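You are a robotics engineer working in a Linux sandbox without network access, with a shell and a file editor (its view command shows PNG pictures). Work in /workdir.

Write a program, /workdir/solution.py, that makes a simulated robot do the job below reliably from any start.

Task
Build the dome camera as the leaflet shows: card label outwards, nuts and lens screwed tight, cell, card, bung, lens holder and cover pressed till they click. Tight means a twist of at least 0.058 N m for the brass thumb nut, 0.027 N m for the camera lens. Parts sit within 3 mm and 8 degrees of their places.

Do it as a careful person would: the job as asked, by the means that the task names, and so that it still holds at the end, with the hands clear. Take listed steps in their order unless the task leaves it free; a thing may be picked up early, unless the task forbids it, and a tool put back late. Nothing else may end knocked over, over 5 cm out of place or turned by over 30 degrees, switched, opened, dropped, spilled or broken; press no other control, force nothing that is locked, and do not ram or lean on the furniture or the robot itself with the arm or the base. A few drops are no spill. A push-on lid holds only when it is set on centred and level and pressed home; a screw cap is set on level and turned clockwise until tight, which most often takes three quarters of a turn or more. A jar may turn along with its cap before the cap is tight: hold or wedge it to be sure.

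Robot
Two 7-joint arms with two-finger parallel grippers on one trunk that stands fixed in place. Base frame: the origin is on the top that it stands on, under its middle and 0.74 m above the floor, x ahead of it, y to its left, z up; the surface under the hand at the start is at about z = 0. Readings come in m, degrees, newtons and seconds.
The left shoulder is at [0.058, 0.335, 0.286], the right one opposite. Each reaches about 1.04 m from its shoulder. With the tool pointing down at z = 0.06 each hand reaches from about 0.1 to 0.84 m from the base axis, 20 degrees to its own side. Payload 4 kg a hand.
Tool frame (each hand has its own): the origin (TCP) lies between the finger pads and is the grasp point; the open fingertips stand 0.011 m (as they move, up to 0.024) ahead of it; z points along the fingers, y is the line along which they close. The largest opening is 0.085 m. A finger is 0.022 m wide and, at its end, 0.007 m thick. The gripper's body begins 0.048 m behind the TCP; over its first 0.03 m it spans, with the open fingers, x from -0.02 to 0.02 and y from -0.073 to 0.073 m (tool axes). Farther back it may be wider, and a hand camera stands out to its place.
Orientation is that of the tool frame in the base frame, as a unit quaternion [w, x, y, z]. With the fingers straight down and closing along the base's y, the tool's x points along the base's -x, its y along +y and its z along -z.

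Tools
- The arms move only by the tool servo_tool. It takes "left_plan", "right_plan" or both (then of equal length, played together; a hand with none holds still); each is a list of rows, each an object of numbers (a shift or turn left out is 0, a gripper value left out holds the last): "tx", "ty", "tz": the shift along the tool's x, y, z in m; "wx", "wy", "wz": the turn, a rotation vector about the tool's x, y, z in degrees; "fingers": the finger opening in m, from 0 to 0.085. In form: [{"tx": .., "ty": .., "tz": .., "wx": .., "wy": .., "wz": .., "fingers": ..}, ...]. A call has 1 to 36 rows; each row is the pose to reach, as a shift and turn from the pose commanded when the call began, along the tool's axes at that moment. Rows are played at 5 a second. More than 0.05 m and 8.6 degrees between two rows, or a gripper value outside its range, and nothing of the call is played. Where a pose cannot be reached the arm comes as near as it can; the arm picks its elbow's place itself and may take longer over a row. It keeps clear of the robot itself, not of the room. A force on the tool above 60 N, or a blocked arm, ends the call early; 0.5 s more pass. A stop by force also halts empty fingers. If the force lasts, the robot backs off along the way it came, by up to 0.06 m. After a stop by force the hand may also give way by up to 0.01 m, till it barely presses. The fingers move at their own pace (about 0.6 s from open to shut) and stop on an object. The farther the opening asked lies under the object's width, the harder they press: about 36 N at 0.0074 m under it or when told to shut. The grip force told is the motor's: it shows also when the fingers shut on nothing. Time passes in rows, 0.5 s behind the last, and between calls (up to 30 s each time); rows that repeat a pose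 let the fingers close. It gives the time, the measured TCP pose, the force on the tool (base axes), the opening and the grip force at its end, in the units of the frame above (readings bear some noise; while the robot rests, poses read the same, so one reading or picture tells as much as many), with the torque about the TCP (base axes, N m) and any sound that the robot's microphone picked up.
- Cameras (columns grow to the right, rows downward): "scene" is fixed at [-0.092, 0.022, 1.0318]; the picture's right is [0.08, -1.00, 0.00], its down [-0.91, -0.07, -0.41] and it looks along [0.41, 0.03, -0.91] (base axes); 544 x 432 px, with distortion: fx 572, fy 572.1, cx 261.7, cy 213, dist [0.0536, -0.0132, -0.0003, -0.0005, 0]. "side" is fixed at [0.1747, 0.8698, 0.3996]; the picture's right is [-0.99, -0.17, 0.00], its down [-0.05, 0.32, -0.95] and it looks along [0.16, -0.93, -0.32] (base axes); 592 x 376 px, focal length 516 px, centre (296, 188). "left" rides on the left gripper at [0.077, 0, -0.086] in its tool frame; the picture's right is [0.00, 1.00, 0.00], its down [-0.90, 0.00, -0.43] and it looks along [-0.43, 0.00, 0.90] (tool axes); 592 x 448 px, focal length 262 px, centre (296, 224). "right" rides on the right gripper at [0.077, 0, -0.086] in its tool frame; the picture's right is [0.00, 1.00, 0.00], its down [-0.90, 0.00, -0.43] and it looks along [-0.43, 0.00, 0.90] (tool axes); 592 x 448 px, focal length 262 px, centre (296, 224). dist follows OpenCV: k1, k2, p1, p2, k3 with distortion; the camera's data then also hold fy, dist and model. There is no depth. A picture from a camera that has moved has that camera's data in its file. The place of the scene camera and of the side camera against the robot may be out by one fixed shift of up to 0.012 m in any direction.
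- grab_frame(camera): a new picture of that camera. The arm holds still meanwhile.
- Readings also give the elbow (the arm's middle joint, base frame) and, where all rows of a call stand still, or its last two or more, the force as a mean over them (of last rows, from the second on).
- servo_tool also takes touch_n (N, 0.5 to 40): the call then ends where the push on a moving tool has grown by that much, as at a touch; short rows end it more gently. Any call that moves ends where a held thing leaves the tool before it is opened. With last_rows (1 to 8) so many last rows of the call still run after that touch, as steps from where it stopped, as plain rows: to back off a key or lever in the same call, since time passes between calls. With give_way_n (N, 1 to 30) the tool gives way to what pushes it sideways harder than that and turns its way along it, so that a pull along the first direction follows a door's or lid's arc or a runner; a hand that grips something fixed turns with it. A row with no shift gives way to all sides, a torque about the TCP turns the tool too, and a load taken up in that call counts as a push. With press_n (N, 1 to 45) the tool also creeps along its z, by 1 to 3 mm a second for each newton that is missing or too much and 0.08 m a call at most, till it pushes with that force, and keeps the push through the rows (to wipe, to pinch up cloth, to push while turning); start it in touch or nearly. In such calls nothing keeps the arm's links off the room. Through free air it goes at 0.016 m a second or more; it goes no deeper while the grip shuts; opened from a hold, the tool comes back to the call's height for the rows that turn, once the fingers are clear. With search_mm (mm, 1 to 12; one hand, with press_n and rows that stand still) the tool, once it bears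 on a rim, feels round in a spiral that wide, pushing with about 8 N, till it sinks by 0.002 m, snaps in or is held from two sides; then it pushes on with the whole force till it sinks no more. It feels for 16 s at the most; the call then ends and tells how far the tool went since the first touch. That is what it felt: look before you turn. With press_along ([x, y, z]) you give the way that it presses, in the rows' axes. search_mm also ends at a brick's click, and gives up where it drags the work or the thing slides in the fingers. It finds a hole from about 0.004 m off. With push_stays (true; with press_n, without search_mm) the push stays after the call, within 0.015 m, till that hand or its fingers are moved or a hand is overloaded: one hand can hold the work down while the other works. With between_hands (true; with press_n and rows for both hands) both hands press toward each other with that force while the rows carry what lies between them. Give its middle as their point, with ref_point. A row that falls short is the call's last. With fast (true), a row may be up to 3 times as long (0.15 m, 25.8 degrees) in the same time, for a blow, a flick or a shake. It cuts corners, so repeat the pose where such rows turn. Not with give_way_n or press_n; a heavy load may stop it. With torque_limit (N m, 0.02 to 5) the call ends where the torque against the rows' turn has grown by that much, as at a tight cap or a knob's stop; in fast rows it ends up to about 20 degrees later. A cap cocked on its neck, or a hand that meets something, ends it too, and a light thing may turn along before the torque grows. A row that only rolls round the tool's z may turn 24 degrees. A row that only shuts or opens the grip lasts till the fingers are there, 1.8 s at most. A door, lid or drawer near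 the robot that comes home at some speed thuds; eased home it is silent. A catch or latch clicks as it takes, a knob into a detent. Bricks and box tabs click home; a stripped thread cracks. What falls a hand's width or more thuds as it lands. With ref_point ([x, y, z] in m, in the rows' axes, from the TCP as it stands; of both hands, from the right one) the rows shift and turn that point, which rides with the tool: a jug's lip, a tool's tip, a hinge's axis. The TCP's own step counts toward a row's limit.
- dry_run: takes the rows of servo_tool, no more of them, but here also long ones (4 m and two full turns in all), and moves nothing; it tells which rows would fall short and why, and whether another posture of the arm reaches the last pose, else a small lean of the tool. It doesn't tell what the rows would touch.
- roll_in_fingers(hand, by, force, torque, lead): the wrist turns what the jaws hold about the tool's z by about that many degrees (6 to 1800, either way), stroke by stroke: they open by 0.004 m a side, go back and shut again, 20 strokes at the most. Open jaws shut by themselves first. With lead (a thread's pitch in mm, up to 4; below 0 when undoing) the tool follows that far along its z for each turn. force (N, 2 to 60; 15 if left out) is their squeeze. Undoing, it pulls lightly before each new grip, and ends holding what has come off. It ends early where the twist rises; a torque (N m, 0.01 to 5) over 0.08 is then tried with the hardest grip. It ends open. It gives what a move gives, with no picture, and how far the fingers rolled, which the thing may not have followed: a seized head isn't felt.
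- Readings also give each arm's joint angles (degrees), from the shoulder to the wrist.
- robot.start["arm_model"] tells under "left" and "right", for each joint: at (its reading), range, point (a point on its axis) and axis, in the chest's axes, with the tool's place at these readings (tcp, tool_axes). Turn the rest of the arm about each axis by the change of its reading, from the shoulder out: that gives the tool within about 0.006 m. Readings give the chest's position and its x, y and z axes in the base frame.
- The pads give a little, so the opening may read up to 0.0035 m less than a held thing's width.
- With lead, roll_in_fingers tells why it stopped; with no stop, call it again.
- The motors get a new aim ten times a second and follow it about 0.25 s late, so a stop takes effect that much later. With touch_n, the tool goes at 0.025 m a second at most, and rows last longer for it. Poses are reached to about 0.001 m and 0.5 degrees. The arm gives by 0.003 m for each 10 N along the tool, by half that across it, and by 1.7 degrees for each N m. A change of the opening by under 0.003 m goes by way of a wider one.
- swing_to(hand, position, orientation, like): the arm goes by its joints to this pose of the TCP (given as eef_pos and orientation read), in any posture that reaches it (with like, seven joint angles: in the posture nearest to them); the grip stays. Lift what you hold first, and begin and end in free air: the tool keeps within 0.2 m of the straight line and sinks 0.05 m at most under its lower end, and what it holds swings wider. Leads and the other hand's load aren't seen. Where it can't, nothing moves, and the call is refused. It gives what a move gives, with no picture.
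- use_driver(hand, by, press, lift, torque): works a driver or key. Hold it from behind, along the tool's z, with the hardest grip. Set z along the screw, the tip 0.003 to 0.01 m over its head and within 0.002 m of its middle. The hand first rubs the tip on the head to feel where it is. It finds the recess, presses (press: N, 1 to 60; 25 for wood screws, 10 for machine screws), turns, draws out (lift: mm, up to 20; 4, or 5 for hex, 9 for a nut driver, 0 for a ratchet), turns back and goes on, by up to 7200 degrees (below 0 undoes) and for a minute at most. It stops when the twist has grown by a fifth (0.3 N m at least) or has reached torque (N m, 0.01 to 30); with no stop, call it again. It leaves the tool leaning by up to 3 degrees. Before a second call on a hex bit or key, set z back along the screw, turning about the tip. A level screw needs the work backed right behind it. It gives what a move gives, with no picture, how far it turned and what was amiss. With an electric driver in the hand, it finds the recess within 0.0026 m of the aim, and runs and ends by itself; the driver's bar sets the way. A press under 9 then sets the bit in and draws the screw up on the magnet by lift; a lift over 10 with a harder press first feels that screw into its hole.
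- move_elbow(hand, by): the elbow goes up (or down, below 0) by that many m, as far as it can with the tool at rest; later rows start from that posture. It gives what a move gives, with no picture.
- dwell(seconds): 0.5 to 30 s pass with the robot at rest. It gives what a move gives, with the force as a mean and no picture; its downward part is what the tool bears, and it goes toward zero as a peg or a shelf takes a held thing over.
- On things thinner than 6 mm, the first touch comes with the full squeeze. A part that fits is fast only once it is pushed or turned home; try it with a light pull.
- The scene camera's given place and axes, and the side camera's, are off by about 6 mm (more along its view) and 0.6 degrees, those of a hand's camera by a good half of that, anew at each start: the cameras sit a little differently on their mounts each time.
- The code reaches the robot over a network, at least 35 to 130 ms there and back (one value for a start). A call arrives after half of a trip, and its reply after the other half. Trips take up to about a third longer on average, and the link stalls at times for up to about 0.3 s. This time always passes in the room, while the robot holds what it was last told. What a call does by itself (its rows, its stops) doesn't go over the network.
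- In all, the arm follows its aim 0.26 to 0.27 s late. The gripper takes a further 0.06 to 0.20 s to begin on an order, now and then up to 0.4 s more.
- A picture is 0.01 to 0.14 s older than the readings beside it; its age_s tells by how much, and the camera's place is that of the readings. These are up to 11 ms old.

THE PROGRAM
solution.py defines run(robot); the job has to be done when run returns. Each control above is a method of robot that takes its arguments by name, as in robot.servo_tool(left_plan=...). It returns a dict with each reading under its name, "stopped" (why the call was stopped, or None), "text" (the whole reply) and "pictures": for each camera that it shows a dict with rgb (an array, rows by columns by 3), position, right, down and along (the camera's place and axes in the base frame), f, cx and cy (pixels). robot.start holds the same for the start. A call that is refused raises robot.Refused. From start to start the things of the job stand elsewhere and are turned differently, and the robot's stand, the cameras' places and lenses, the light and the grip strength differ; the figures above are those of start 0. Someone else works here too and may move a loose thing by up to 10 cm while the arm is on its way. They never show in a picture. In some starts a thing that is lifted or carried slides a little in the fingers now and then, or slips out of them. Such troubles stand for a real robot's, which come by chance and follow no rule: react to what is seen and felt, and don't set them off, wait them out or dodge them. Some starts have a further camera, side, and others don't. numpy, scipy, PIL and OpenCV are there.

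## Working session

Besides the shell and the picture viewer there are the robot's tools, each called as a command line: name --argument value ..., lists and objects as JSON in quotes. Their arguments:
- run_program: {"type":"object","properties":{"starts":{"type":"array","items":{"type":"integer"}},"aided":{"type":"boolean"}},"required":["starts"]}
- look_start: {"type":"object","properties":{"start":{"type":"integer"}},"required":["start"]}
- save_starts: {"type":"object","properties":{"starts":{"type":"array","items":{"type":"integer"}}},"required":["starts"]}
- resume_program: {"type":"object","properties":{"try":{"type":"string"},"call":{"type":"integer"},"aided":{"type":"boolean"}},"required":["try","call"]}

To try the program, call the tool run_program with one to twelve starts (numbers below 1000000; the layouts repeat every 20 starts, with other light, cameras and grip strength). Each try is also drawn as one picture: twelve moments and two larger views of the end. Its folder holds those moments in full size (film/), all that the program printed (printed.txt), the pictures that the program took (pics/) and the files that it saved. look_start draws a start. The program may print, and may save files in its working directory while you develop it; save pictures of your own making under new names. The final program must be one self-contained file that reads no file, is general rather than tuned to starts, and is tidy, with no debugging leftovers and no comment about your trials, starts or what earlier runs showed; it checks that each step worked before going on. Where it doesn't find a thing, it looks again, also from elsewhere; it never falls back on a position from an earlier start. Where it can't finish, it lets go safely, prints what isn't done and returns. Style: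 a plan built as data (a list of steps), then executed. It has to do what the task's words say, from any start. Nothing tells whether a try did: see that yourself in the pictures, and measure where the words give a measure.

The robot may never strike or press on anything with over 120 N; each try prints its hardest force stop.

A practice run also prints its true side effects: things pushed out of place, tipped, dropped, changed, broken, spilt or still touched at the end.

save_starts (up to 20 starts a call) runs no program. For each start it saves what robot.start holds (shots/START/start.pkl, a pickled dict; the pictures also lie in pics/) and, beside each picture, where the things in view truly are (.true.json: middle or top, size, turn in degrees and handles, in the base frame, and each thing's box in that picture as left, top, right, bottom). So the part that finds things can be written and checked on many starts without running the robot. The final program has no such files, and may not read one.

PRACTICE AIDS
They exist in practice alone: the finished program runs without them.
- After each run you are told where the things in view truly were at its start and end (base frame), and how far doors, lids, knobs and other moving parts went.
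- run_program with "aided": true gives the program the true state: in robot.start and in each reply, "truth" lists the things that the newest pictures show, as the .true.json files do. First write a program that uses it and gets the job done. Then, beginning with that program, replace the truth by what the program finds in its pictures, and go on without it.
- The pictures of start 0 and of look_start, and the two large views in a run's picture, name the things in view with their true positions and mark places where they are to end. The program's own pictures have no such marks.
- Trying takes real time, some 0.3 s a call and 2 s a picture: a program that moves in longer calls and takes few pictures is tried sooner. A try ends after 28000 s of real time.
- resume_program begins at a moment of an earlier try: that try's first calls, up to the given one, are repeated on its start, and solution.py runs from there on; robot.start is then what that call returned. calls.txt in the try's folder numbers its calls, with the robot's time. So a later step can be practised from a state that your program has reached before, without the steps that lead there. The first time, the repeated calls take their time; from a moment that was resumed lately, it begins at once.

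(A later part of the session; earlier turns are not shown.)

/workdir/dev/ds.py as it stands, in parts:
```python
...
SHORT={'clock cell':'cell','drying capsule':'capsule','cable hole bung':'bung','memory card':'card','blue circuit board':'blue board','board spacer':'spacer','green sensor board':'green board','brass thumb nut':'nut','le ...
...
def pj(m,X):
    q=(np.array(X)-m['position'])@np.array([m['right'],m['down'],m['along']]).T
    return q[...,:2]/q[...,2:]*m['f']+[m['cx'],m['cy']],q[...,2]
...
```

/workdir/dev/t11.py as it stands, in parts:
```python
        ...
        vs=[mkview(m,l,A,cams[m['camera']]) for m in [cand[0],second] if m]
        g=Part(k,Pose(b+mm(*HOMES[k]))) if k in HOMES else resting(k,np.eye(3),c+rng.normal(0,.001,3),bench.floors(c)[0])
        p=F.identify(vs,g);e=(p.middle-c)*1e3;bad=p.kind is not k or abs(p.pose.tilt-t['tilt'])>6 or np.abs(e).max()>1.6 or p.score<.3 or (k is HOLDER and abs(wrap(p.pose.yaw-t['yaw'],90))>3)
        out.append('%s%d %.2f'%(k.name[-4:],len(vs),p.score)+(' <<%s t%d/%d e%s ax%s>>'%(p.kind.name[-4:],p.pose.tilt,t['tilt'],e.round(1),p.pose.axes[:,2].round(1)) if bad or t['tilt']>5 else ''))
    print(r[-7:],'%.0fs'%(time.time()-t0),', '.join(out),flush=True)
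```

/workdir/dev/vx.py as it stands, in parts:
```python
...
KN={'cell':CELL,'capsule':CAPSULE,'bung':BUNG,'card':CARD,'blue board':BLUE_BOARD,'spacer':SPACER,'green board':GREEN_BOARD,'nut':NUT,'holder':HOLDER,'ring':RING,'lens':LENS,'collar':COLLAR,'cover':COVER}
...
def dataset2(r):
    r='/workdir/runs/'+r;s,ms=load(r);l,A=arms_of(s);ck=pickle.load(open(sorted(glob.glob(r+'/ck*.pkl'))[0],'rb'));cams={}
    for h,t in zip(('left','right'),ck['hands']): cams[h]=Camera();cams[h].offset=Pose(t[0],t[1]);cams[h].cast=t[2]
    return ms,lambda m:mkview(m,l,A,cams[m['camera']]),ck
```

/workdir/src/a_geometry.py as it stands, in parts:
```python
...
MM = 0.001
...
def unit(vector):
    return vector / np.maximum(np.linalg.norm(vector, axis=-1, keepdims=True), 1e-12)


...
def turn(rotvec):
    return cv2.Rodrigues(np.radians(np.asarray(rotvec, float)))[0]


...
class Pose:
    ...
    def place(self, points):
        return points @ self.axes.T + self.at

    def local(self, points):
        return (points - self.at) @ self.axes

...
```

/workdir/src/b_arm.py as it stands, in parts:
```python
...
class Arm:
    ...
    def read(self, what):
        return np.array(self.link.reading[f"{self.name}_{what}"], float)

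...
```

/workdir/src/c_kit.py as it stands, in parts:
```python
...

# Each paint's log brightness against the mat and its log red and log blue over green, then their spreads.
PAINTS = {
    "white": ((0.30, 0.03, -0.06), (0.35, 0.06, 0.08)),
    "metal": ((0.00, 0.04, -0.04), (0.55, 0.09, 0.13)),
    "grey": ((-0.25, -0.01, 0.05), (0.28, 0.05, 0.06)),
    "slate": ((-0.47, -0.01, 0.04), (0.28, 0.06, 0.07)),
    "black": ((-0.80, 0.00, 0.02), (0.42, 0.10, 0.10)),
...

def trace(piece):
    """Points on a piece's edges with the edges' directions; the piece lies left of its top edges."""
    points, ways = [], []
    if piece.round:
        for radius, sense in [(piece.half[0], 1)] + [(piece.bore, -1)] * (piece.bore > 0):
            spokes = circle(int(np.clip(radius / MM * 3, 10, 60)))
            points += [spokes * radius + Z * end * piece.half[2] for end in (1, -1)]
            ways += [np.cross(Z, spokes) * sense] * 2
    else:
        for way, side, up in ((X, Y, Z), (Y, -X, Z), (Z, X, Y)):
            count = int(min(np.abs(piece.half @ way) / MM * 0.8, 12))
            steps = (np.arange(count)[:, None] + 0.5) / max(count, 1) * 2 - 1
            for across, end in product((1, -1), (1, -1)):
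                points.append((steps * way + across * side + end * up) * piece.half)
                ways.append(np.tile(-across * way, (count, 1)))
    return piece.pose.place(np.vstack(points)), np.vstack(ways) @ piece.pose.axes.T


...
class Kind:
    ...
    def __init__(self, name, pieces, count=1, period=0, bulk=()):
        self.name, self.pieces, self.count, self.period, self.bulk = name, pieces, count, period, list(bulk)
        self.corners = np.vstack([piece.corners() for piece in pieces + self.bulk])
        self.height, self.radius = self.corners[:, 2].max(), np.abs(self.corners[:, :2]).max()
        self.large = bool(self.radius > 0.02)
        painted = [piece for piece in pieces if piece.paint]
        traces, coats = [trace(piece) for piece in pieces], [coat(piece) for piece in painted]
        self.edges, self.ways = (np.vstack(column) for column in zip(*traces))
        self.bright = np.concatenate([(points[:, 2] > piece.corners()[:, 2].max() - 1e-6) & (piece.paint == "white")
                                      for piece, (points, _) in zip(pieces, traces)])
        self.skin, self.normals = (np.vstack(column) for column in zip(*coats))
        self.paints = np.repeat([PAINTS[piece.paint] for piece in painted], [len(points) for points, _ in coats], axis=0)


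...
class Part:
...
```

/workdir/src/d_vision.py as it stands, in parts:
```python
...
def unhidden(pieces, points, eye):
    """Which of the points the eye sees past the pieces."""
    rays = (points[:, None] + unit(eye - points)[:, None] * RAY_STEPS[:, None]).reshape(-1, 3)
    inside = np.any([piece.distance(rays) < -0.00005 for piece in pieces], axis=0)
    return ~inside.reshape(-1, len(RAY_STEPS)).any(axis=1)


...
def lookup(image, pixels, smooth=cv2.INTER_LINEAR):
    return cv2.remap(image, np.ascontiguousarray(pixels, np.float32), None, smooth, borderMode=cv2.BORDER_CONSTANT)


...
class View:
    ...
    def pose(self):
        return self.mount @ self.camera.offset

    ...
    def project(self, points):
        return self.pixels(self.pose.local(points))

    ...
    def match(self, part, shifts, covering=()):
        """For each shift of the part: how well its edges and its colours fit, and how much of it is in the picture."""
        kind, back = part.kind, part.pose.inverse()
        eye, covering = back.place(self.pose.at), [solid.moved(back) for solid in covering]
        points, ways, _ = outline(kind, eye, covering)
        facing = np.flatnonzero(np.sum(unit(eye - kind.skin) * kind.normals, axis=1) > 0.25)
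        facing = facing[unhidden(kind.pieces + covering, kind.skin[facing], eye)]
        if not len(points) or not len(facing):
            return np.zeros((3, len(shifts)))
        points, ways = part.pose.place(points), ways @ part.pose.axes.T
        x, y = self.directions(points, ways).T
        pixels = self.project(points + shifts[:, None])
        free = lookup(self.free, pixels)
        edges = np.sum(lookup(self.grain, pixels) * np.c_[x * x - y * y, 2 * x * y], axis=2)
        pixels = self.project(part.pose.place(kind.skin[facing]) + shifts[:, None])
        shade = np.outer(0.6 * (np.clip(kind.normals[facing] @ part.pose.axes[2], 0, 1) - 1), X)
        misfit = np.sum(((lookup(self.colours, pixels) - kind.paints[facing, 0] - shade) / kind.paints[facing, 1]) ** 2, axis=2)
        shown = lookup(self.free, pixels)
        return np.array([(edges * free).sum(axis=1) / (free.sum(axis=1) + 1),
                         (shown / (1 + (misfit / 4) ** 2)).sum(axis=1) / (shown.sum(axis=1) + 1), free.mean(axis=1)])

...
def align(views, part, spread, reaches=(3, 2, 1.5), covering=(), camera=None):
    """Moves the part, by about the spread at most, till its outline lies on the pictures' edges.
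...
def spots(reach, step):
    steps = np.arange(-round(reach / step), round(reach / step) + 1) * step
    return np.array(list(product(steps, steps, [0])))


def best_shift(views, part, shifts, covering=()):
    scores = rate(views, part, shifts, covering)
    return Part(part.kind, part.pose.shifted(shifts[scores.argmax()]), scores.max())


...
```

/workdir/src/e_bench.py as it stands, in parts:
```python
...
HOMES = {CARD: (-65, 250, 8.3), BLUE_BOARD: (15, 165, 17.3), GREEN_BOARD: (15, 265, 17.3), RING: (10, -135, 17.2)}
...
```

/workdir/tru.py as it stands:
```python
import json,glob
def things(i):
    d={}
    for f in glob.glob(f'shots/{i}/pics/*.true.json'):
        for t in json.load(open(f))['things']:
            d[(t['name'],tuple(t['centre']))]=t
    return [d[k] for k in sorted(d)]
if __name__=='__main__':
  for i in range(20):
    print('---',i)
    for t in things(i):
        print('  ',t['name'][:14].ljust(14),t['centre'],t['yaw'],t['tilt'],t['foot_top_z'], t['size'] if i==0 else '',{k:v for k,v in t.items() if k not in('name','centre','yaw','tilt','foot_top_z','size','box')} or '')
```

```bash
cd /workdir/dev && cat fake.py; cat ../lg ../lx
```

```text
import sys,glob,pickle,os,time,traceback
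os.environ['OMP_NUM_THREADS']=os.environ['OPENBLAS_NUM_THREADS']='1'
os.chdir('/workdir');sys.path.insert(0,'/workdir')
for f in sorted(glob.glob('/workdir/src/*.py')): exec(compile(open(f).read(),f,'exec'),globals())
cv2.setNumThreads(1);np.set_printoptions(precision=4,suppress=True,linewidth=170)
from tru import things
SHORT={'clock cell':CELL,'drying capsule':CAPSULE,'cable hole bung':BUNG,'memory card':CARD,'blue circuit board':BLUE_BOARD,'board spacer':SPACER,'green sensor board':GREEN_BOARD,'brass thumb nut':NUT,'lens holder':HOLDER,'night lamp ring':RING,'camera lens':LENS,'lens collar':COLLAR,'dome cover':COVER}
def colour(p):
    if p=='table': return np.array([55,90,125.])
    if not p or p=='mat': return np.array([125,125,125.])
    v,r,b=PAINTS[p][0];c=np.exp([r,0,b]);return c/c.max()*133*np.exp(v)-8
def render(cam,solids):
    u,v=np.meshgrid(np.arange(592)-295.5,np.arange(448)-223.5);D=np.dstack([u/262.5,v/262.5,np.ones_like(u)]).astype(np.float32)
    zb=np.full(u.shape,9.,np.float32);im=np.zeros(u.shape+(3,),np.float32)+90
    for s in solids:
        c=cam.local(s.corners()*1.0)
        if c[:,2].max()<.01: continue
        x0,y0,x1,y1=0,0,592,448
        if c[:,2].min()>.01:
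            px=c[:,:2]/c[:,2:]*262.5+[296,224];m=2+.04*np.ptp(px,axis=0).max();x0,y0=np.clip(px.min(0)-m,0,[592,448]).astype(int);x1,y1=np.clip(px.max(0)+m,0,[592,448]).astype(int)
            if x1<=x0 or y1<=y0: continue
        o=s.pose.local(cam.at).astype(np.float32);d=D[y0:y1,x0:x1]@(cam.axes.T@s.pose.axes).astype(np.float32)+np.float32(1e-9);h=s.half.astype(np.float32)
        a,b=(-h-o)/d,(h-o)/d;lo,hi=np.minimum(a,b),np.maximum(a,b)
        def cyl(r):
            A=d[...,0]**2+d[...,1]**2;B=d[...,0]*o[0]+d[...,1]*o[1];q=B*B-A*(o[0]**2+o[1]**2-r*r);w=np.sqrt(np.maximum(q,0));return np.where(q>0,(-B-w)/A,9),np.where(q>0,(-B+w)/A,-9)
        if s.round:
            c0,c1=cyl(h[0]);t0,t1=np.maximum(c0,lo[...,2]),np.minimum(c1,hi[...,2]);up=np.where(c0<lo[...,2],abs(s.pose.axes[2,2]),.6*(1-abs(s.pose.axes[2,2])))
            if s.bore: b0,b1=cyl(s.bore);i=(t0>b0)&(t0<b1);t0=np.where(i,b1,t0);up=np.where(i,-.5,up)
        else: t0,t1=lo.max(2),hi.min(2);up=np.abs(s.pose.axes[2])[lo.argmax(2)]
        hit=(t0<t1)&(t0>.01)&(t0<zb[y0:y1,x0:x1]);zb[y0:y1,x0:x1][hit]=t0[hit];im[y0:y1,x0:x1][hit]=colour(s.paint)*np.exp(.6*(up[hit,None]-1))
    return np.clip(cv2.GaussianBlur(im,(0,0),.7)+np.random.randn(448,592,3).astype(np.float32)*1.5,0,255).astype(np.uint8)
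class Fake:
    class Refused(Exception): pass
    def __init__(s,i,mishaps=()):
        s.start=pickle.load(open(f'shots/{i}/start.pkl','rb'));s.t=0;s.pics=0;s.mishaps=list(mishaps);s.rng=np.random.default_rng(i);s.verbose=False;s.hits=set()
        l=Link(s);s.A={h:Arm(l,h,list) for h in('left','right')};s.j={h:a.joints for h,a in s.A.items()};s.cmd={h:a.pose for h,a in s.A.items()};s.op={h:.085 for h in s.A};s.held={h:None for h in s.A}
        T=things(i);r=[t for t in T if t['name'].startswith('night')][0]['centre'];s.B=Bench();s.B.set_base(Pose(np.array([r[0]-.01,r[1]+.135,0])));b=s.b=s.B.base.at;s.parts=[]
        for t in T:
            k=SHORT.get(t['name'])
            if k is None or k in HOMES: continue
            c=np.array(t['centre']);rel=c-b-mm(35,0,0);out=0 if abs(rel[0])/.15>abs(rel[1])/.38 else 1;yaw=heading(np.eye(3)[out]*np.sign(rel[out]))+s.rng.uniform(-15,15)
            ax=turn(Z*yaw)@turn(Y*t['tilt'])@turn(Z*(t['yaw']-yaw if k is HOLDER else 0));z=t['foot_top_z'][0];s.parts.append(resting(k,ax,c,0.008 if z>.006 else 0))
        s.parts+=[Part(k,Pose(b+mm(*h))) for k,h in HOMES.items()]
        if not any(p.kind is COVER for p in s.parts): s.parts.append(Part(COVER,Pose(b+mm(*((175,-312) if i in(3,10,13,19) else (100,-295)),8))))
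        for k in SCATTERED:
            while sum(p.kind is k for p in s.parts)<k.count: print('  (made up',k.name,')');s.parts.append(Part(k,Pose(b+mm(-90,-330+25*len(s.parts)%200,8))))
        s.done=[];s.start=dict(s.start,**s.reply())
    def pose(s,h): return s.A[h].forward(s.j[h])[0]
    def reply(s,**k):
        r=dict(stopped=None,text='',time=s.t,**{} );r.update(k)
        for h in s.A:
            p=s.pose(h);r.update({h+'_eef_pos':p.at.tolist(),h+'_orientation':np.roll(Rotation.from_matrix(p.axes).as_quat(),1).tolist(),h+'_opening':s.op[h],h+'_joint angles':s.j[h].tolist(),h+'_wrist_force':[0,0,0],h+'_torque':[0,0,0],h+'_finger_force':0})
        return r
    def say(s,*a): print('  t%4.0f'%s.t,*a,flush=True)
    def step_of(s,p):
        return next((st for st in PLAN if st.kind is p.kind and flat_distance(p.pose.at,s.b+st.seat.at)<.004),None)
    def support(s,p):
        st=s.step_of(p)
        if st: return p.pose.at[2]-st.rest*MM
        if s.B.at_home(p): return p.pose.at[2]-HOMES[p.kind][2]*MM
        return p.pose.place(p.kind.corners)[:,2].min()-s.B.floors(p.kind,p.middle)[0]
    def to(s,h,pose):
        j=s.A[h].solve(pose,s.j[h])
        if j is None or np.any(np.abs(j)>[175,126,175,145,175,117,175]): s.say('!! IK FAIL',h,pose.at,s.j[h].round(),j);return False
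        s.j[h]=j;s.carry(h);return True
    def carry(s,h):
        if s.held[h]: s.held[h][0].pose=s.pose(h)@s.held[h][1]
        own=s.held[h][0] if s.held[h] else None;pts=s.pose(h).place(hand_points(s.op[h])[::2]);o='left' if h=='right' else 'right'
        for name,sol in [('fixture',s.B.everything()),('other arm',s.A[o].body(s.j[o]))]+[(p.kind.name,p.solids()) for p in s.parts if p is not own]:
            g=clearance(sol,pts)
            if g<-.0008 and not(name=='card' and s.held[o]) and (name,int(s.t/10)) not in s.hits: s.hits.add((name,int(s.t/10)));s.say('!! HIT',h,name,round(g*1e3,1),s.pose(h).at)
    def fingers(s,h,w):
        o='left' if h=='right' else 'right'
        if s.held[h] and w>s.op[h]:
            p=s.held[h][0];s.held[h]=None;gap=s.support(p);st=s.step_of(p)
            if s.held[o]: s.say('HANDED',p.middle-s.b)
            elif st: e=p.pose.at-s.b-st.seat.at;p.pose=Pose(s.b+st.seat.at,p.pose.axes);s.done.append(p);s.say('FIT',p.kind.name,h,'err',(e*1e3).round(1),'yaw %.0f tilt %.0f'%(wrap(p.pose.yaw),p.pose.tilt))
            else:
                s.say('SET',p.kind.name,'tilt %.0f drop %.1f'%(p.pose.tilt,gap*1e3),'tool tilt %.0f'%(180-s.pose(h).tilt),(p.middle-s.b))
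                if not s.B.at_home(p): p.pose=resting(p.kind,turn(Z*p.pose.yaw) if p.pose.tilt<25 else p.pose.axes,p.middle,s.B.floors(p.kind,p.middle)[0]).pose
        if s.held[h]: return
        if w<s.op[h]:
            for p in s.parts:
                g=GRIPS[p.kind];q=s.pose(h).local(p.pose.place(np.linspace(*g.band,21)[:,None]*Z*MM));gw=g.width*MM
                if p.kind is CARD and abs(p.pose.axes[:,1]@s.pose(h).axes[:,1])>.7: gw=.024
                inside=(np.abs(q[:,0])<.011)&(np.abs(q[:,1])<s.op[h]/2)&(q[:,2]<tip_reach(gw))&(q[:,2]>-.02)
                if inside.any() and w<gw<s.op[h]:
                    rel=s.pose(h).inverse()@p.pose;s.say('GRIP',p.kind.name,h,'bear %.1f'%(inside.mean()*np.ptp(g.band)),'dy %.1f'%(q[10,1]*1e3),'tool tilt %.0f'%(180-s.pose(h).tilt),'part tilt %.0f'%p.pose.tilt);rel.at[1]-=q[10,1];s.held[h]=p,rel;w=gw;break
        s.op[h]=w;s.carry(h)
    def servo_tool(s,left_plan=None,right_plan=None,touch_n=None,press_n=None,search_mm=None,press_along=None,torque_limit=None):
        h='left' if left_plan is not None else 'right';rows=left_plan if left_plan is not None else right_plan;c=s.cmd[h];out={}
        if not 1<=len(rows)<=36: raise s.Refused('rows %d'%len(rows))
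        P=[c@Pose(np.array([r[k] for k in ROW_KEYS[:3]]),turn([r[k] for k in ROW_KEYS[3:]])) for r in rows]
        for a,b in zip([c]+P,P):
            if np.linalg.norm(a.at-b.at)>.05 or np.linalg.norm(rotvec_of(a.axes.T@b.axes))>8.6: raise s.Refused('too long')
        s.t+=.6
        for a,b,r in zip([c]+P,P,rows):
            s.t+=max(.2,np.linalg.norm(a.at-b.at)/.025*bool(touch_n))
            if 'fingers' in r: s.fingers(h,r['fingers'])
            if touch_n==1.5 and b.place(hand_points(s.op[h]))[:,2].min()<s.B.floors(NUT,b.at)[0]: out['stopped']='touch';break
            if s.held[h] and touch_n and b.at[2]<a.at[2]:
                gap=s.support(Part(s.held[h][0].kind,b@s.held[h][1]))
                gap=min(gap,b.place(hand_points(s.op[h]))[:,2].min()-.008) if s.held[h][0].kind not in HOMES and not s.step_of(s.held[h][0]) and s.B.floors(NUT,b.at)[0]>0 else gap
                if gap<0: b=b.shifted(-Z*gap);out['stopped']='touch'
            if not s.to(h,b): s.cmd[h]=s.pose(h);return s.reply()
            s.cmd[h]=b
            if out: break
            if s.held[h] and b.at[2]>a.at[2] and s.mishaps and s.mishaps[0]==('slip',s.held[h][0].kind.name):
                s.mishaps.pop(0);p=s.held[h][0];s.held[h]=None;s.op[h]=0.;pt=p.middle+mm(12,9,0);pt=s.free(p) if p.kind not in SCATTERED else pt;p.pose=resting(p.kind,turn(Z*s.rng.uniform(0,360))@turn(Y*90*(not p.kind.large)*s.rng.choice([1,-1])),pt,s.B.floors(p.kind,pt)[0]).pose;s.say('~~ slips',p.kind.name);out['stopped']='the held thing left the tool';break
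        if s.mishaps and s.mishaps[0][0]=='move':
            for p in s.parts:
                if p.kind.name==s.mishaps[0][1] and p not in s.done and flat_distance(p.middle,s.pose(h).at)<.01 and s.pose(h).at[2]<.075:
                    s.mishaps.pop(0)
                    for _ in range(99):
                        pt=p.middle+turn(Z*s.rng.uniform(0,360))@X*.07
                        if clearance([q for o in s.parts for q in o.solids()]+[q for q in s.B.everything() if q.bounds[1][2]>.009],pt[None],.025)>0: break
                    p.pose=resting(p.kind,p.pose.axes,pt,s.B.floors(p.kind,pt)[0]).pose;s.say('~~ moved',p.kind.name);break
        if press_n and s.held[h]:
            st=s.step_of(s.held[h][0])
            if st and st.clicks and press_n>5: out['heard']='snap'
        return s.reply(**out)
    def free(s,p):
        for r in np.linspace(.03,.2,400):
            pt=p.middle*[1,1,0]+turn(Z*s.rng.uniform(0,360))@X*r+Z*.012
            if clearance([q for o in s.parts if o is not p for q in o.solids()]+[q for q in s.B.everything() if q.bounds[1][2]>.009],pt[None],p.kind.radius*1.4+.015)>0: return pt
    def swing_to(s,hand,position,orientation,like):
        j=np.array(like);j0=s.j[hand];s.t+=np.abs(j-j0).max()/20+1
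        for q in np.linspace(j0,j,10): s.j[hand]=q;s.carry(hand)
        s.cmd[hand]=s.pose(hand);return s.reply()
    def dwell(s,seconds): s.t+=seconds;return s.reply()
    def roll_in_fingers(s,hand,by,force,torque,lead):
        s.t+=190;w=s.op[hand];s.to(hand,s.pose(hand).shifted(-Z*(.004 if lead>.6 else .0021)));s.cmd[hand]=s.pose(hand);s.fingers(hand,w+.008);return s.reply(stopped='the twist at the wrist rose to the torque asked for',**{'fingers rolled':2000})
    def grab_frame(s,camera):
        s.pics+=1;cam=s.pose(camera)@Pose(CAMERA_AT,turn(rotvec_of(CAMERA_AXES)));fx=[replace(q,paint='table' if i==0 else 'white' if i in(1,2,6) else 'mat') for i,q in enumerate(s.B.fixtures)]
        sol=fx[:3]+fx[5:]+s.B.built()+[replace(q,paint=q.paint or ('white' if q.half[0]>.03 else 'slate' if q.half[0]>.01 else 'metal')) for p in s.parts for q in p.solids()]+[replace(q,paint='black').moved(s.pose(camera)) for q in hand_blocks(s.op[camera])[:6]]
        s.last=render(cam,sol);return dict(text='',pictures={camera:dict(rgb=s.last,position=cam.at,right=cam.axes[:,0],down=cam.axes[:,1],along=cam.axes[:,2],f=262.5,cx=296.,cy=224.)})
class Oracle(Finder):
    def survey(s):
        b=s.bench;f=s.fake;b.set_base(Pose(f.b));b.loose=[Part(p.kind,p.pose,.6) for p in f.parts]
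        for hand in s.hands: hand.splay=np.degrees(np.arcsin(np.clip((f.b[1]*hand.side+0.065)/0.28,0,0.85)))
        for hand in s.hands: hand.park()
    def locate(s,kind):
        s.bench.loose=[Part(p.kind,p.pose,.6) for p in s.fake.parts if p not in s.fake.done]
        return min((p for p in s.bench.loose if p.kind is kind),key=lambda p:p.pose.tilt)
    def follow_base(s,*a): pass
    def shift_of(s,*a): return np.zeros(3)
    def confirm(s,*a): pass
    def search(s,*a): pass
if __name__=='__main__':
    mode=sys.argv[1];mis=[tuple(a.split(':')) for a in sys.argv[2:] if ':' in a]
    if mode=='plan': Finder=Oracle;Hand.look=lambda *a:None
    for i in [int(a) for a in sys.argv[2:] if ':' not in a]:
        f=Fake(i,mis);Oracle.fake=f;t0=time.time();print('=== layout',i,f.b,flush=True)
        try: run(f)
        except Exception: traceback.print_exc(file=sys.stdout)
        print('--- done',len(f.done),'sim %.0f cpu %.0f pics %d'%(f.t,time.time()-t0,f.pics),flush=True)
#!/bin/bash
# lg run from-pattern [n] [width] [exclude]
sed -E 's/ j3 -?[0-9]+ j7 -?[0-9]+//; s/ +/ /g; s/np.float64//g; s/; the commanded pose is now the measured one//; s/; the commanded pose now lies on the row.s line, as far along as the tool got//g; s/\{.stopped in row[^}]*\}//; s/stopped in row ([0-9]+) \((left|right) hand\)/S\1/g; s/the force on the tool changed by as much as was asked/touch/g; s/it sank and bears again, or is held from two sides/sank/g; s/the (left|right) tool went since the first touch/went/g;s/([0-9]\.[0-9][0-9])[0-9]{3,}/\1/g' /workdir/runs/$1/log.txt | awk -v p="$2" '$0~p{f=1} f' | grep -vE "${5:-PIC|dwell}" | head -${3:-60} | cut -c1-${4:-200}
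#!/bin/bash
# lx run pattern n [extra exclude]: contact calls only
./lg $1 "$2" 4000 400 "PIC|dwell|# travel|^[0-9]+ t[0-9]+ (servo|swing) . [0-9]+ p .*g [0-9]+ $|^# (press|lower)${4:+|$4}" | sed -E "s/, 'press_along': \[[^]]*\]//; s/'force': 20, //; s/the twist at the wrist rose to the torque asked for/TIGHT/; s/ fingers rolled:.*//; s/ heard: .*//; s/servo //; s/ cpu [0-9.]+//; s/['{}]//g; s/ S[0-9]+: touch$//; s/(S[0-9]+: sank).*/\1/" | head -$3 | cut -c1-190
```

```bash
cd /workdir/dev && (timeout 560 python t9.py $(seq 0 19) > ../v/t9.txt 2>&1 &) ; python c3.py cell spacer bung capsule nut lens collar 2>&1 | tail -30; cat ../v/t9.txt
```

```text
cell ['0.70*0.88 0.79*0.91', '0.79*0.77 0.77*0.59', '0.85*0.92 0.73*0.59', '0.88*0.47 0.87*0.68', '0.63*0.73 0.77*0.61', '0.87*0.83 0.83*0.86', '0.88*0.76 0.83*0.92', '0.87*0.32 0.80*0.82']
    purple 126 [0.16 0.26 0.58] [0.27 0.14 0.24] ((0.0, 0.24, 0.46), (0.4, 0.11, 0.17))
    metal 256 [ 0.23  0.08 -0.13] [0.48 0.02 0.07] ((0.0, 0.04, -0.04), (0.55, 0.09, 0.13))
spacer ['0.69*0.90 0.65*0.92', '0.85*0.85 0.76*0.89', '0.84*0.93 0.74*0.87', '0.71*0.92 0.84*0.93', '0.85*0.83 0.83*0.93', '0.93*0.89 0.81*0.71', '0.84*0.89 0.84*0.91', '']
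    white 227 [ 0.36  0.03 -0.08] [0.24 0.02 0.03] ((0.3, 0.03, -0.06), (0.35, 0.06, 0.08))
bung ['0.79*0.95 0.76*0.96', '0.77*0.96 0.61*0.96', '0.54*0.96 0.74*0.81', '0.67*0.50 0.66*0.73', '0.61*0.93 0.71*0.85', '0.61*0.86 0.72*0.95', '0.77*0.96 0.76*0.80', '0.70*0.88 0.68*0.93']
    grey 626 [-0.23 -0.02  0.06] [0.15 0.01 0.02] ((-0.25, -0.01, 0.05), (0.28, 0.05, 0.06))
capsule ['0.80*0.91 0.77*0.72', '0.91*0.47 0.79*0.92', '0.85*0.74 0.76*0.89', '0.83*0.90 0.81*0.63', '0.84*0.58 0.78*0.73', '0.90*0.55 0.85*0.84', '0.74*0.84 0.77*0.86', '0.80*0.57 0.77*0.78']
    orange 443 [ 0.32  0.56 -0.5 ] [0.2  0.09 0.33] ((0.3, 0.56, -0.5), (0.35, 0.11, 0.25))
nut ['0.75*0.82 0.81*0.84', '0.79*0.71 0.87*0.49', '0.80*0.72 0.83*0.63', '', '0.77*0.72 0.79*0.71', '0.72*0.82 0.81*0.87', '0.74*0.82 0.76*0.93', '']
    brass 218 [ 0.05  0.23 -0.8 ] [0.3  0.11 0.3 ] ((0.0, 0.2, -0.75), (0.5, 0.11, 0.27))
lens ['', '0.92*0.69 0.88*0.82', '0.93*0.80 0.79*0.84', '0.78*0.87 0.84*0.86', '0.86*0.62 0.86*0.82', '0.75*0.85 0.90*0.76', '', '']
    black 178 [-0.51  0.   -0.02] [0.39 0.02 0.08] ((-0.8, 0.0, 0.02), (0.42, 0.1, 0.1))
    metal 130 [-0.09  0.01  0.03] [0.36 0.01 0.04] ((0.0, 0.04, -0.04), (0.55, 0.09, 0.13))
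    glass 220 [-0.7  -0.09  0.32] [0.17 0.1  0.16] ((-0.55, -0.08, 0.3), (0.45, 0.1, 0.16))
collar ['0.74*0.72', '0.68*0.72 0.80*0.77', '0.69*0.86 0.73*0.80', '', '', '0.82*0.91 0.80*0.89', '', '']
    slate 292 [-0.47 -0.01  0.03] [0.25 0.02 0.05] ((-0.47, -0.01, 0.04), (0.28, 0.06, 0.07))
```

```bash
cd /workdir/dev && cat > c6.py <<'E'
from vx import *
import collections
want=sys.argv[1:]
for run in sorted(glob.glob('/workdir/runs/011_*')):
  ms,mk,ck=dataset2(run.split('/')[-1]);out=[]
  for name in want:
    k=KN[name];c=[]
    for m in ms:
        for t in m['truth'] or []:
            if SHORT.get(t['name'])==name and t['tilt']<3 and t['foot_top_z'][0]<.02 and m['tag']=='close':
                X=np.array(t['centre']);u,d=pj(m,X)
                if 200<u[0]<390 and 150<u[1]<290 and 0<d<.23: c.append((m,t))
    for m,t in c[:2]:
        v=mk(m);p=Part(k,Pose(np.r_[t['centre'][:2],HOMES[k][2]*MM if k in HOMES else t['foot_top_z'][0]],turn(Z*(t['yaw']+90))))
        p=align([v],best_shift([v],p,spots(.002,.0005)),(1,1,0,0,0,2));e,cc,sh=v.match(p,np.zeros((1,3)))[:,0]
        eye=p.pose.local(v.pose.at);f=np.flatnonzero((np.sum(unit(eye-k.skin)*k.normals,axis=1)>.25)&np.all(k.paints[:,0]==k.paints[0,0],axis=1));f=f[unhidden(k.pieces,k.skin[f],eye)]
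        cols=lookup(v.colours,v.project(p.pose.place(k.skin[f]))[None])[0]-np.outer(.6*(np.clip(k.normals[f,2],0,1)-1),np.eye(3)[0])
        if len(f): out.append('%s %s %s %.2f'%(name[:4],m['camera'][0],np.median(cols,0).round(2),cc))
  print(run[-7:],' | '.join(out))
E
python c6.py cell capsule nut; cat ../v/t9.txt
```

```text
_start0 cell l [0.1  0.26 0.49] 0.88 | cell l [-0.14  0.22  0.38] 0.91 | caps l [ 0.49  0.54 -0.43] 0.91 | caps l [ 0.03  0.62 -0.74] 0.72 | nut l [ 0.21  0.25 -0.98] 0.82 | nut l [ 0.44  0.21 -0.76] 0.84
_start1 cell l [0.27 0.19 0.44] 0.77 | cell l [-0.36  0.14  0.18] 0.59 | caps l [ 0.32  0.66 -1.02] 0.47 | caps r [ 0.26  0.55 -0.46] 0.92 | nut l [ 0.18  0.25 -0.9 ] 0.71 | nut l [ 0.49  0.04 -0.4 ] 0.49
=== 0
GRIP nut left bear 8.1 dy 0.2 tool tilt 10 part tilt 0
SET nut tilt 0 drop 0.0 tool tilt 10 [0.0999 0.0601 0.013 ]
GRIP lens left bear 13.5 dy 0.4 tool tilt 20 part tilt 0
SET lens tilt 0 drop 0.0 tool tilt 20 [ 0.1002 -0.0602  0.0185]
The dome camera is built.
cpu 24 sim 1181Traceback (most recent call last):
  File "/workdir/dev/c6.py", line 17, in <module>
    cols=lookup(v.colours,v.project(p.pose.place(k.skin[f]))[None])[0]-np.outer(.6*(np.clip(k.normals[f,2],0,1)-1),np.eye(3)[0])
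         ~~~~~~^^^^^^^^^^^^^^^^^^^^^^^^^^^^^^^^^^^^^^^^^^^^^^^^^^^^
  File "/workdir/src/d_vision.py", line 33, in lookup
    return cv2.remap(image, np.ascontiguousarray(pixels, np.float32), None, smooth, borderMode=cv2.BORDER_CONSTANT)
           ~~~~~~~~~^^^^^^^^^^^^^^^^^^^^^^^^^^^^^^^^^^^^^^^^^^^^^^^^^^^^^^^^^^^^^^^^^^^^^^^^^^^^^^^^^^^^^^^^^^^^^^^
cv2.error: OpenCV(4.12.0) /io/opencv/modules/imgproc/src/imgwarp.cpp:1703: error: (-215:Assertion failed) !_map1.empty() in function 'remap'
```

```bash
cd /workdir/dev && cat > c6.py <<'E'
from vx import *
import collections
cv2.setNumThreads(1)
want=sys.argv[1:];col=collections.defaultdict(list)
for run in sorted(glob.glob('/workdir/runs/011_*')):
  ms,mk,ck=dataset2(run.split('/')[-1]);out=[]
  for name in want:
    k=KN[name];c=[]
    for m in ms:
        for t in m['truth'] or []:
            if SHORT.get(t['name'])==name and t['tilt']<3 and t['foot_top_z'][0]<.02 and m['tag']=='close':
                X_=np.array(t['centre']);u,d=pj(m,X_)
                if 200<u[0]<390 and 150<u[1]<290 and 0<d<.23: c.append((m,t))
    for m,t in c[:3]:
        v=mk(m);p=Part(k,Pose(np.r_[t['centre'][:2],HOMES[k][2]*MM if k in HOMES else t['foot_top_z'][0]],turn(Z*(t['yaw']+90))))
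        p=align([v],best_shift([v],p,spots(.002,.0005)),(1,1,0,0,0,2))
        eye=p.pose.local(v.pose.at);f=np.flatnonzero((np.sum(unit(eye-k.skin)*k.normals,axis=1)>.25));f=f[unhidden(k.pieces,k.skin[f],eye)]
        if not len(f): continue
        cols=lookup(v.colours,v.project(p.pose.place(k.skin[f]))[None])[0]-np.outer(.6*(np.clip(k.normals[f,2],0,1)-1),np.eye(3)[0])
        for i,q in zip(f,cols): col[[n for n,w in PAINTS.items() if np.allclose(w,k.paints[i])][0]].append(np.r_[q,k.normals[i,2],int(run.split('start')[-1])])
pickle.dump(dict(col),open('/workdir/v/cols.pkl','wb'))
for n,q in col.items():
    q=np.array(q);m=np.median(q[:,:3],0);u=unit(m[1:]);al=q[:,1:3]@u;pe=q[:,1:3]@[-u[1],u[0]]
    print(n,len(q),m.round(2),'|c| %.2f'%np.hypot(*m[1:]),'along',np.percentile(al,[5,16,50,84,95]).round(2),'perp',np.percentile(pe,[5,16,50,84,95]).round(2),'bright',np.percentile(q[:,0],[5,16,50,84,95]).round(2))
E
python c6.py cell capsule nut ring 'blue board' 'green board' card lens bung spacer collar holder; cat ../v/t9.txt
```

```text
purple 172 [0.16 0.26 0.55] |c| 0.61 along [0.22 0.35 0.6  0.89 0.97] perp [-0.07 -0.06 -0.02  0.03  0.07] bright [-0.5  -0.25  0.16  0.43  0.58]
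metal 816 [ 0.08  0.02 -0.03] |c| 0.04 along [-0.27 -0.08  0.04  0.18  0.21] perp [-0.05 -0.03  0.    0.05  0.08] bright [-0.28 -0.13  0.08  0.51  0.87]
orange 578 [ 0.33  0.57 -0.5 ] |c| 0.75 along [0.46 0.54 0.75 1.09 1.15] perp [-0.33 -0.27 -0.01  0.09  0.1 ] bright [0.01 0.16 0.33 0.5  0.64]
brass 367 [-0.06  0.21 -0.75] |c| 0.78 along [0.04 0.19 0.77 1.01 1.06] perp [-0.18 -0.1  -0.02  0.02  0.03] bright [-0.49 -0.35 -0.06  0.2   0.57]
red 519 [ 0.09  0.68 -0.02] |c| 0.68 along [0.28 0.41 0.68 0.98 1.05] perp [-0.11 -0.08 -0.    0.05  0.07] bright [-0.19 -0.09  0.09  0.39  0.53]
blue 1186 [-0.   -0.31  0.43] |c| 0.53 along [-0.05  0.03  0.53  0.83  0.87] perp [-0.09 -0.05  0.01  0.05  0.07] bright [-0.53 -0.27 -0.    0.22  0.5 ]
yellow 228 [ 0.39  0.18 -1.12] |c| 1.13 along [0.21 0.3  1.13 1.23 1.26] perp [-0.03 -0.02  0.01  0.06  0.06] bright [-0.15  0.21  0.39  0.48  0.57]
slate 565 [-0.46 -0.01  0.04] |c| 0.04 along [-0.07  0.    0.04  0.07  0.08] perp [-0.02 -0.02 -0.    0.02  0.05] bright [-1.03 -0.91 -0.46 -0.2  -0.1 ]
green 607 [ 0.1  -0.67 -0.43] |c| 0.80 along [0.09 0.3  0.8  1.02 1.07] perp [-0.05 -0.04 -0.01  0.01  0.03] bright [-0.33 -0.22  0.1   0.35  0.44]
white 438 [ 0.39  0.03 -0.06] |c| 0.06 along [-0.04 -0.    0.06  0.11  0.13] perp [-0.05 -0.03 -0.    0.01  0.02] bright [-0.09  0.07  0.39  0.67  0.86]
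black 742 [-0.64 -0.01 -0.01] |c| 0.01 along [-0.04 -0.03  0.02  0.2   0.68] perp [-0.16 -0.08  0.    0.08  0.12] bright [-1.44 -1.07 -0.64 -0.05  0.29]
grey 829 [-0.23 -0.01  0.06] |c| 0.06 along [-0.02  0.02  0.06  0.07  0.08] perp [-0.01 -0.01  0.    0.01  0.03] bright [-0.62 -0.41 -0.23 -0.07  0.19]
glass 220 [-0.7  -0.09  0.32] |c| 0.33 along [0.1  0.16 0.33 0.52 0.63] perp [-0.03 -0.02  0.01  0.09  0.16] bright [-0.95 -0.82 -0.7  -0.49 -0.1 ]
=== 0
GRIP nut left bear 8.1 dy 0.2 tool tilt 10 part tilt 0
SET nut tilt 0 drop 0.0 tool tilt 10 [0.0999 0.0601 0.013 ]
GRIP lens left bear 13.5 dy 0.4 tool tilt 20 part tilt 0
SET lens tilt 0 drop 0.0 tool tilt 20 [ 0.1002 -0.0602  0.0185]
The dome camera is built.
cpu 24 sim 1181
=== 1
GRIP spacer right bear 9.7 dy -0.2 tool tilt 10 part tilt 0
SET spacer tilt 0 drop 0.0 tool tilt 10 [0.1002 0.0602 0.014 ]
GRIP nut right bear 8.1 dy -0.0 tool tilt 10 part tilt 0
SET nut tilt 0 drop 0.0 tool tilt 10 [0.0999 0.0599 0.013 ]
The dome camera is built.
cpu 22 sim 1177
=== 2
GRIP lens holder left bear 8.0 dy -0.5 tool tilt 20 part tilt 0
SET lens holder tilt 0 drop 0.0 tool tilt 20 [ 0.1001 -0.0601  0.018 ]
The dome camera is built.
cpu 22 sim 1175
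```

```bash
cd /workdir && python - <<'E'
import re
p='src/c_kit.py';s=open(p).read()
a=s.index("# Each paint's log");b=s.index("def trace(piece)")
s=s[:a]+'''# Each paint's log brightness against the mat and its log red and log blue over green; then how much its brightness,
# its strength and its hue vary. A paint often looks stronger than this, seldom paler.
PAINTS = {
    "white": ((0.33, 0.03, -0.06), (0.35, 0.08, 0.05)),
    "metal": ((0.05, 0.02, -0.03), (0.55, 0.12, 0.08)),
    "grey": ((-0.25, -0.01, 0.05), (0.28, 0.05, 0.045)),
    "slate": ((-0.47, -0.01, 0.04), (0.28, 0.06, 0.055)),
    "black": ((-0.78, 0.00, 0.01), (0.42, 0.09, 0.10)),
    "glass": ((-0.60, -0.08, 0.28), (0.42, 0.14, 0.10)),
    "purple": ((0.08, 0.23, 0.48), (0.40, 0.17, 0.08)),
    "orange": ((0.32, 0.52, -0.50), (0.32, 0.19, 0.16)),
    "brass": ((0.00, 0.20, -0.72), (0.48, 0.26, 0.09)),
    "yellow": ((0.25, 0.14, -0.80), (0.42, 0.27, 0.08)),
    "red": ((0.03, 0.72, -0.03), (0.35, 0.24, 0.10)),
    "blue": ((0.00, -0.35, 0.49), (0.40, 0.22, 0.09)),
    "green": ((0.10, -0.63, -0.41), (0.40, 0.28, 0.09)),
}


def gauge(paint):
    """The matrix that measures a colour's difference from the paint in brightness, strength and hue."""
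    colour, spreads = np.array(PAINTS[paint])
    hue = unit(colour * [0, 1, 1])
    return np.array([X, hue, np.cross(X, hue)]) / spreads[:, None]


'''+s[b:]
s=s.replace('''        self.paints = np.repeat([PAINTS[piece.paint] for piece in painted], [len(points) for points, _ in coats], axis=0)
''','''        paints = [piece.paint for piece, (points, _) in zip(painted, coats) for _ in points]
        self.colours, self.gauges = np.array([PAINTS[paint][0] for paint in paints]), np.array([gauge(paint) for paint in paints])
''')
open(p,'w').write(s)
p='src/d_vision.py';s=open(p).read()
s=s.replace('''        misfit = np.sum(((lookup(self.colours, pixels) - kind.paints[facing, 0] - shade) / kind.paints[facing, 1]) ** 2, axis=2)
''','''        errors = kind.gauges[facing] @ (lookup(self.colours, pixels) - kind.colours[facing] - shade).transpose(1, 2, 0)
        misfit = np.sum(np.minimum(errors, errors * [[1], [0.5], [1]]) ** 2, axis=1).T
''')
open(p,'w').write(s)
E
cd dev; time python v1.py '011_*' . 0.22; cat ../v/t9.txt | tail -n +19
```

```text
_start0 **cell 0.02>0.01 t90, **spacer 0.20>0.19 t83, **cell 0.43>0.26 t25, **bung 0.30>0.27 t0, **cell 0.33>collar 0.02 t25, **spacer 0.40>collar 0.01 t0, **bung 0.28>collar 0.12 t0, **spacer 0.28>lens holder 0.22 t0, **lens holder 0.23>0.23 t0, **spacer 0.34>lens holder 0.10 t25, **spacer 0.32>cell 0.17 t0, **spacer 0.29>0.30 t90, **bung 0.16>0.14 t0, **cell 0.19>0.20 t0, **spacer 0.29>0.25 t0, **bung 0.32>cell 0.19 t0, **spacer 0.15>0.21 t90, **spacer 0.31>0.25 t90, **cell 0.11>0.12 t0, **cell 0.14>spacer 0.23 t90, **spacer 0.27>0.22 t90, cell 0.33>0.43 t90 e[ 0.2 -1.  -1. ]/t90, **bung 0.33>collar 0.13 t0, **cell 0.31>collar 0.11 t0, card 0.39>0.66 t0, blue board 0.31>0.68 t0
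_start1 lens holder 0.37>0.41 t0, card 0.40>0.71 t0, blue board 0.35>0.65 t0, green board 0.23>0.55 t0, lamp ring 0.61>0.50 t0, cover 0.46>0.51 t5 e[ 1.3 -1.3 -2.8]/tNone
start11 lens holder 0.45>0.47 t0, card 0.46>0.66 t0, blue board 0.43>0.67 t0, green board 0.28>0.60 t0, lamp ring 0.66>0.54 t0, lamp ring 0.24>0.27 t0, cover 0.57>0.56 t0
start14 **cell 0.39>0.24 t24, **spacer 0.22>0.19 t90, bung 0.43>0.44 t0, card 0.47>0.61 t0, blue board 0.33>0.69 t0, green board 0.36>0.58 t0
_start2 lens holder 0.40>0.40 t0, **spacer 0.27>0.24 t0, **cell 0.12>spacer 0.17 t0, **spacer 0.19>lens 0.13 t0, **lens holder 0.23>0.24 t0, **cell 0.13>0.11 t25, **spacer 0.16>0.13 t90, **cell 0.15>spacer 0.26 t78 NO, card 0.36>0.71 t0, card 0.37>0.36 t0 e[-0.9  0.  -3. ]/t49
_start4 card 0.36>0.56 t0, blue board 0.44>0.69 t0, green board 0.30>0.62 t0, lamp ring 0.62>0.49 t0, lamp ring 0.24>0.25 t0, collar 0.32>0.36 t0, cover 0.60>0.59 t0
_start8 **cell 0.06>0.06 t25, **bung 0.29>cell 0.17 t8 NO, **bung 0.23>collar 0.13 t0, **lens holder 0.22>0.20 t0, **lens holder 0.12>0.11 t90, card 0.38>0.70 t0, blue board 0.45>0.59 t0, green board 0.25>0.58 t0, **cell 0.12>0.10 t25, **spacer 0.27>0.20 t90, nut 0.36>collar 0.07 t0 e[ -6.8   0.2 -17. ]/t0
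_start9 **spacer 0.24>collar 0.01 t25, lens holder 0.43>0.45 t0, **lamp ring 0.23>0.24 t14, card 0.41>0.47 t0, **card 0.08>0.10 t0, **card 0.23>0.24 t0, **card 0.28>0.17 t29, **card 0.28>0.15 t140, **card 0.28>0.23 t5, **card 0.34>0.25 t0, **card 0.33>0.13 t29, **card 0.32>0.13 t29
cpu 22 sim 1175
  (made up nut )
=== 3
SET capsule tilt 0 drop 0.0 tool tilt 0 [-0.08  0.09  0.02]
GRIP bung right bear 10.0 dy -0.0 tool tilt 20 part tilt 0
SET bung tilt 0 drop 0.0 tool tilt 20 [-0.08    0.09    0.0175]
GRIP spacer right bear 9.1 dy 0.0 tool tilt 30 part tilt 0
SET spacer tilt 0 drop 0.0 tool tilt 30 [-0.08  -0.09   0.014]
GRIP spacer left bear 9.7 dy -0.2 tool tilt 10 part tilt 0
SET spacer tilt 0 drop 0.0 tool tilt 10 [0.1001 0.0599 0.014 ]
GRIP nut left bear 8.1 dy 0.3 tool tilt 20 part tilt 0
SET nut tilt 0 drop 0.0 tool tilt 20 [ 0.1   -0.06   0.013]
GRIP nut left bear 8.1 dy -0.0 tool tilt 20 part tilt 0
SET nut tilt 0 drop 0.0 tool tilt 20 [0.1   0.06  0.013]
The dome camera is built.
cpu 56 sim 1286
=== 4
GRIP spacer right bear 9.1 dy -0.0 tool tilt 30 part tilt 0
SET spacer tilt 0 drop -0.0 tool tilt 30 [0.1   0.06  0.014]
The dome camera is built.
cpu 24 sim 1176
=== 5
GRIP spacer right bear 9.7 dy 0.0 tool tilt 10 part tilt 0
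SET spacer tilt 0 drop 0.0 tool tilt 10 [0.1   0.06  0.014]
GRIP lens holder left bear 10.3 dy -0.0 tool tilt 20 part tilt 0
SET lens holder tilt 0 drop 0.0 tool tilt 20 [0.0999 0.0601 0.018 ]
The dome camera is built.
cpu 21 sim 1177
real	1m38.555s
user	1m35.897s
sys	0m0.257s
```

```bash
cd /workdir/dev && sed -i 's/bench.floors(c)\[0\]/bench.floors(k,c)[0]/; s/p.score<.3 /p.merit<.36 /; s/len(vs),p.score)/len(vs),p.merit)/' t11.py && (timeout 500 python t11.py 0; timeout 300 python t11.py 1) 2>&1 | tail -20
```

```text
start13 9s sule2 0.63, oard2 0.61, oard2 0.52, acer2 0.58 <<acer t0/0 e[1.7 1.2 0. ] ax[0. 0. 1.]>>, acer2 0.60, acer2 0.60, ring2 0.53, llar2 0.50, cell2 0.55, card2 0.47, bung2 0.40 <<bung t5/0 e[-0.4 -1.2 -2.3] ax[0.  0.1 1. ]>>, nut1 0.71, nut2 0.53, nut2 0.60, lder2 0.49, lens2 0.73
_start0 9s sule1 0.69, oard2 0.59, oard2 0.43, acer2 0.56, acer2 0.65, acer2 0.57, ring2 0.57, llar1 0.62, cell2 0.63, card2 0.51, bung2 0.43, nut2 0.54, nut2 0.36, nut2 0.62, lder1 0.51, lens2 0.51 <<lens t0/0 e[-1.9  0.2 -0.5] ax[0. 0. 1.]>>
start12 9s sule2 0.70, oard2 0.62, oard2 0.50, acer1 0.61, acer2 0.66, acer2 0.67, ring2 0.54, llar2 0.36 <<llar t25/30 e[ 0.5  0.1 -1.3] ax[-0.4 -0.   0.9]>>, cell2 0.61, card2 0.62, bung1 0.58, nut2 0.63, nut1 0.44, nut1 0.64, lder1 0.42, lens2 0.74
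start17 8s sule1 0.27 <<sule t90/90 e[-0.1 -0.4  0.5] ax[ 0.  1. -0.]>>, oard2 0.62, oard2 0.48, acer1 0.51 <<acer t90/90 e[-0.5  0.2  0. ] ax[ 1.  0. -0.]>>, acer2 0.55, acer2 0.63, ring2 0.64, llar2 0.62, cell2 0.61, card2 0.57 <<card t0/0 e[ 0.  -1.7  0.3] ax[0. 0. 1.]>>, bung2 0.47, nut2 0.50, nut2 0.42, lder2 0.49, over2 0.60, lens2 0.69
_start3 10s sule2 0.73, oard2 0.56, oard1 0.53, acer1 0.64, acer1 0.58, acer1 0.76, ring2 0.50, llar2 0.65, cell2 0.73, card2 0.60, bung2 0.55, nut2 0.63, nut2 0.45, nut2 0.31 <<nut t90/90 e[-1.3 -0.  -0.2] ax[ 0.1 -1.  -0. ]>>, lder2 0.46, lens2 0.67, over1 0.55
_start6 10s sule2 0.64, oard2 0.57, oard2 0.52, acer2 0.38 <<acer t90/90 e[-0.5 -0.3  0. ] ax[ 0.1 -1.  -0. ]>>, acer2 0.62, acer2 0.49, ring2 0.59, llar2 0.50, cell1 0.58, card2 0.67, bung2 0.49, nut2 0.50, nut2 0.71, nut2 0.38 <<nut t90/90 e[-0.1 -0.5 -0.2] ax[ 1. -0. -0.]>>, lder1 0.33 <<lder t0/0 e[0.1 0.8 0. ] ax[0. 0. 1.]>>, lens2 0.57
start10 8s sule2 0.58, oard2 0.55, oard2 0.43, acer2 0.53, acer2 0.40, acer2 0.45, ring2 0.50, llar2 0.44, cell2 0.56, card2 0.51, bung2 0.45, nut2 0.43 <<nut t90/90 e[ 0.7 -0.1 -0.3] ax[ 1. -0.  0.]>>, nut2 0.60, nut1 0.53, lder2 0.50, lens1 0.49
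start16 4s acer2 0.68, acer2 0.74, ring2 0.55, llar1 0.75, cell2 0.75, nut2 0.71, nut2 0.48, nut1 0.43, lder2 0.46, lens1 0.33 <<lens t180/180 e[-1.5 -0.6 -0.5] ax[ 0. -0. -1.]>>
start19 11s sule2 0.62, oard2 0.58, oard2 0.46, acer2 0.45, acer2 0.58, acer2 0.66, ring2 0.43, llar2 0.39 <<llar t25/21 e[ 1.3 -0.7  0.7] ax[-0.4  0.   0.9]>>, cell2 0.56, card2 0.56 <<card t0/0 e[ 0.  -1.7  0.3] ax[0. 0. 1.]>>, bung1 0.53, nut2 0.64, nut2 0.62, nut2 0.66, lder1 0.43, lens2 0.51, acer1 0.64 <<acer t0/0 e[ 3.4 -0.9  0. ] ax[0. 0. 1.]>>, acer2 0.67
_start7 9s sule2 0.71, oard2 0.50, oard2 0.47, acer2 0.48, acer2 0.60 <<acer t0/0 e[ 0.5 -1.6  0. ] ax[0. 0. 1.]>>, acer2 0.57, ring2 0.54 <<ring t0/0 e[ 0.  -1.7  0.3] ax[0. 0. 1.]>>, llar2 0.56, cell2 0.59, card2 0.56, bung1 0.52, nut2 0.45, nut2 0.37 <<nut t90/90 e[-0.1 -0.  -0.3] ax[-0. -1.  0.]>>, nut2 0.36 <<nut t0/0 e[1.6 0.9 0. ] ax[0. 0. 1.]>>, lder2 0.46, lens2 0.72
```

```bash
cd /workdir && python - <<'E'
from tru import things
import numpy as np
for i in range(20):
    T=things(i);r=[t for t in T if t['name'].startswith('night')][0]['centre'];b=np.array([r[0]-.01,r[1]+.135,0])
    c=[t for t in T if 'cover' in t['name']]
    print(i,(b*1e3).round(),[(((np.array(t['centre'])-b)*1e3).round(),t['tilt'],t['foot_top_z']) for t in c])
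E
tail -n +48 v/t9.txt | grep -vE "^(GRIP|SET).*(spacer|nut|lens|bung|cell|capsule|collar).*(tilt 0|part tilt 0)"
```

```text
0 [320.  30.   0.] []
1 [270. -20.   0.] []
2 [320. -20.   0.] []
3 [ 270. -120.    0.] [(array([ 175., -312.,   53.]), 0, [0.008, 0.098])]
4 [320. -70.   0.] []
5 [320.  30.   0.] []
6 [ 270. -120.    0.] []
7 [320. -20.   0.] []
8 [320.  30.   0.] []
9 [320. -20.   0.] []
10 [270. -20.   0.] []
11 [320. -70.   0.] []
12 [320. -20.   0.] []
13 [320. 130.   0.] []
14 [320. 130.   0.] []
15 [320. -70.   0.] []
16 [ 320. -170.    0.] []
17 [270. -20.   0.] [(array([ 100., -295.,   53.]), 0, [0.008, 0.098])]
18 [ 270. -120.    0.] []
19 [320. -20.   0.] []
GRIP spacer right bear 8.6 dy -0.4 tool tilt 40 part tilt 90
SET spacer tilt 90 drop -0.0 tool tilt 40 [0.07  0.12  0.014]
GRIP spacer right bear 8.6 dy -0.2 tool tilt 20 part tilt 90
SET spacer tilt 20 drop 1.5 tool tilt 50 [0.0701 0.1202 0.0172]
GRIP nut right bear 7.6 dy 0.2 tool tilt 20 part tilt 90
SET nut tilt 20 drop -0.0 tool tilt 50 [0.0701 0.1203 0.015 ]
The dome camera is built.
cpu 44 sim 1266
=== 7
GRIP nut right bear 7.6 dy 0.0 tool tilt 20 part tilt 90
SET nut tilt 20 drop 0.9 tool tilt 50 [0.1001 0.0602 0.0159]
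The dome camera is built.
cpu 35 sim 1257
=== 8
The dome camera is built.
cpu 15 sim 1161
=== 9
The dome camera is built.
cpu 25 sim 1212
=== 10
GRIP nut left bear 5.7 dy 0.3 tool tilt 50 part tilt 90
SET nut tilt 90 drop 0.0 tool tilt 50 [ 0.1    -0.06    0.0148]
GRIP nut left bear 6.2 dy -0.3 tool tilt 50 part tilt 90
SET nut tilt 20 drop 0.2 tool tilt 20 [ 0.1001 -0.0602  0.0152]
The dome camera is built.
cpu 39 sim 1278
```

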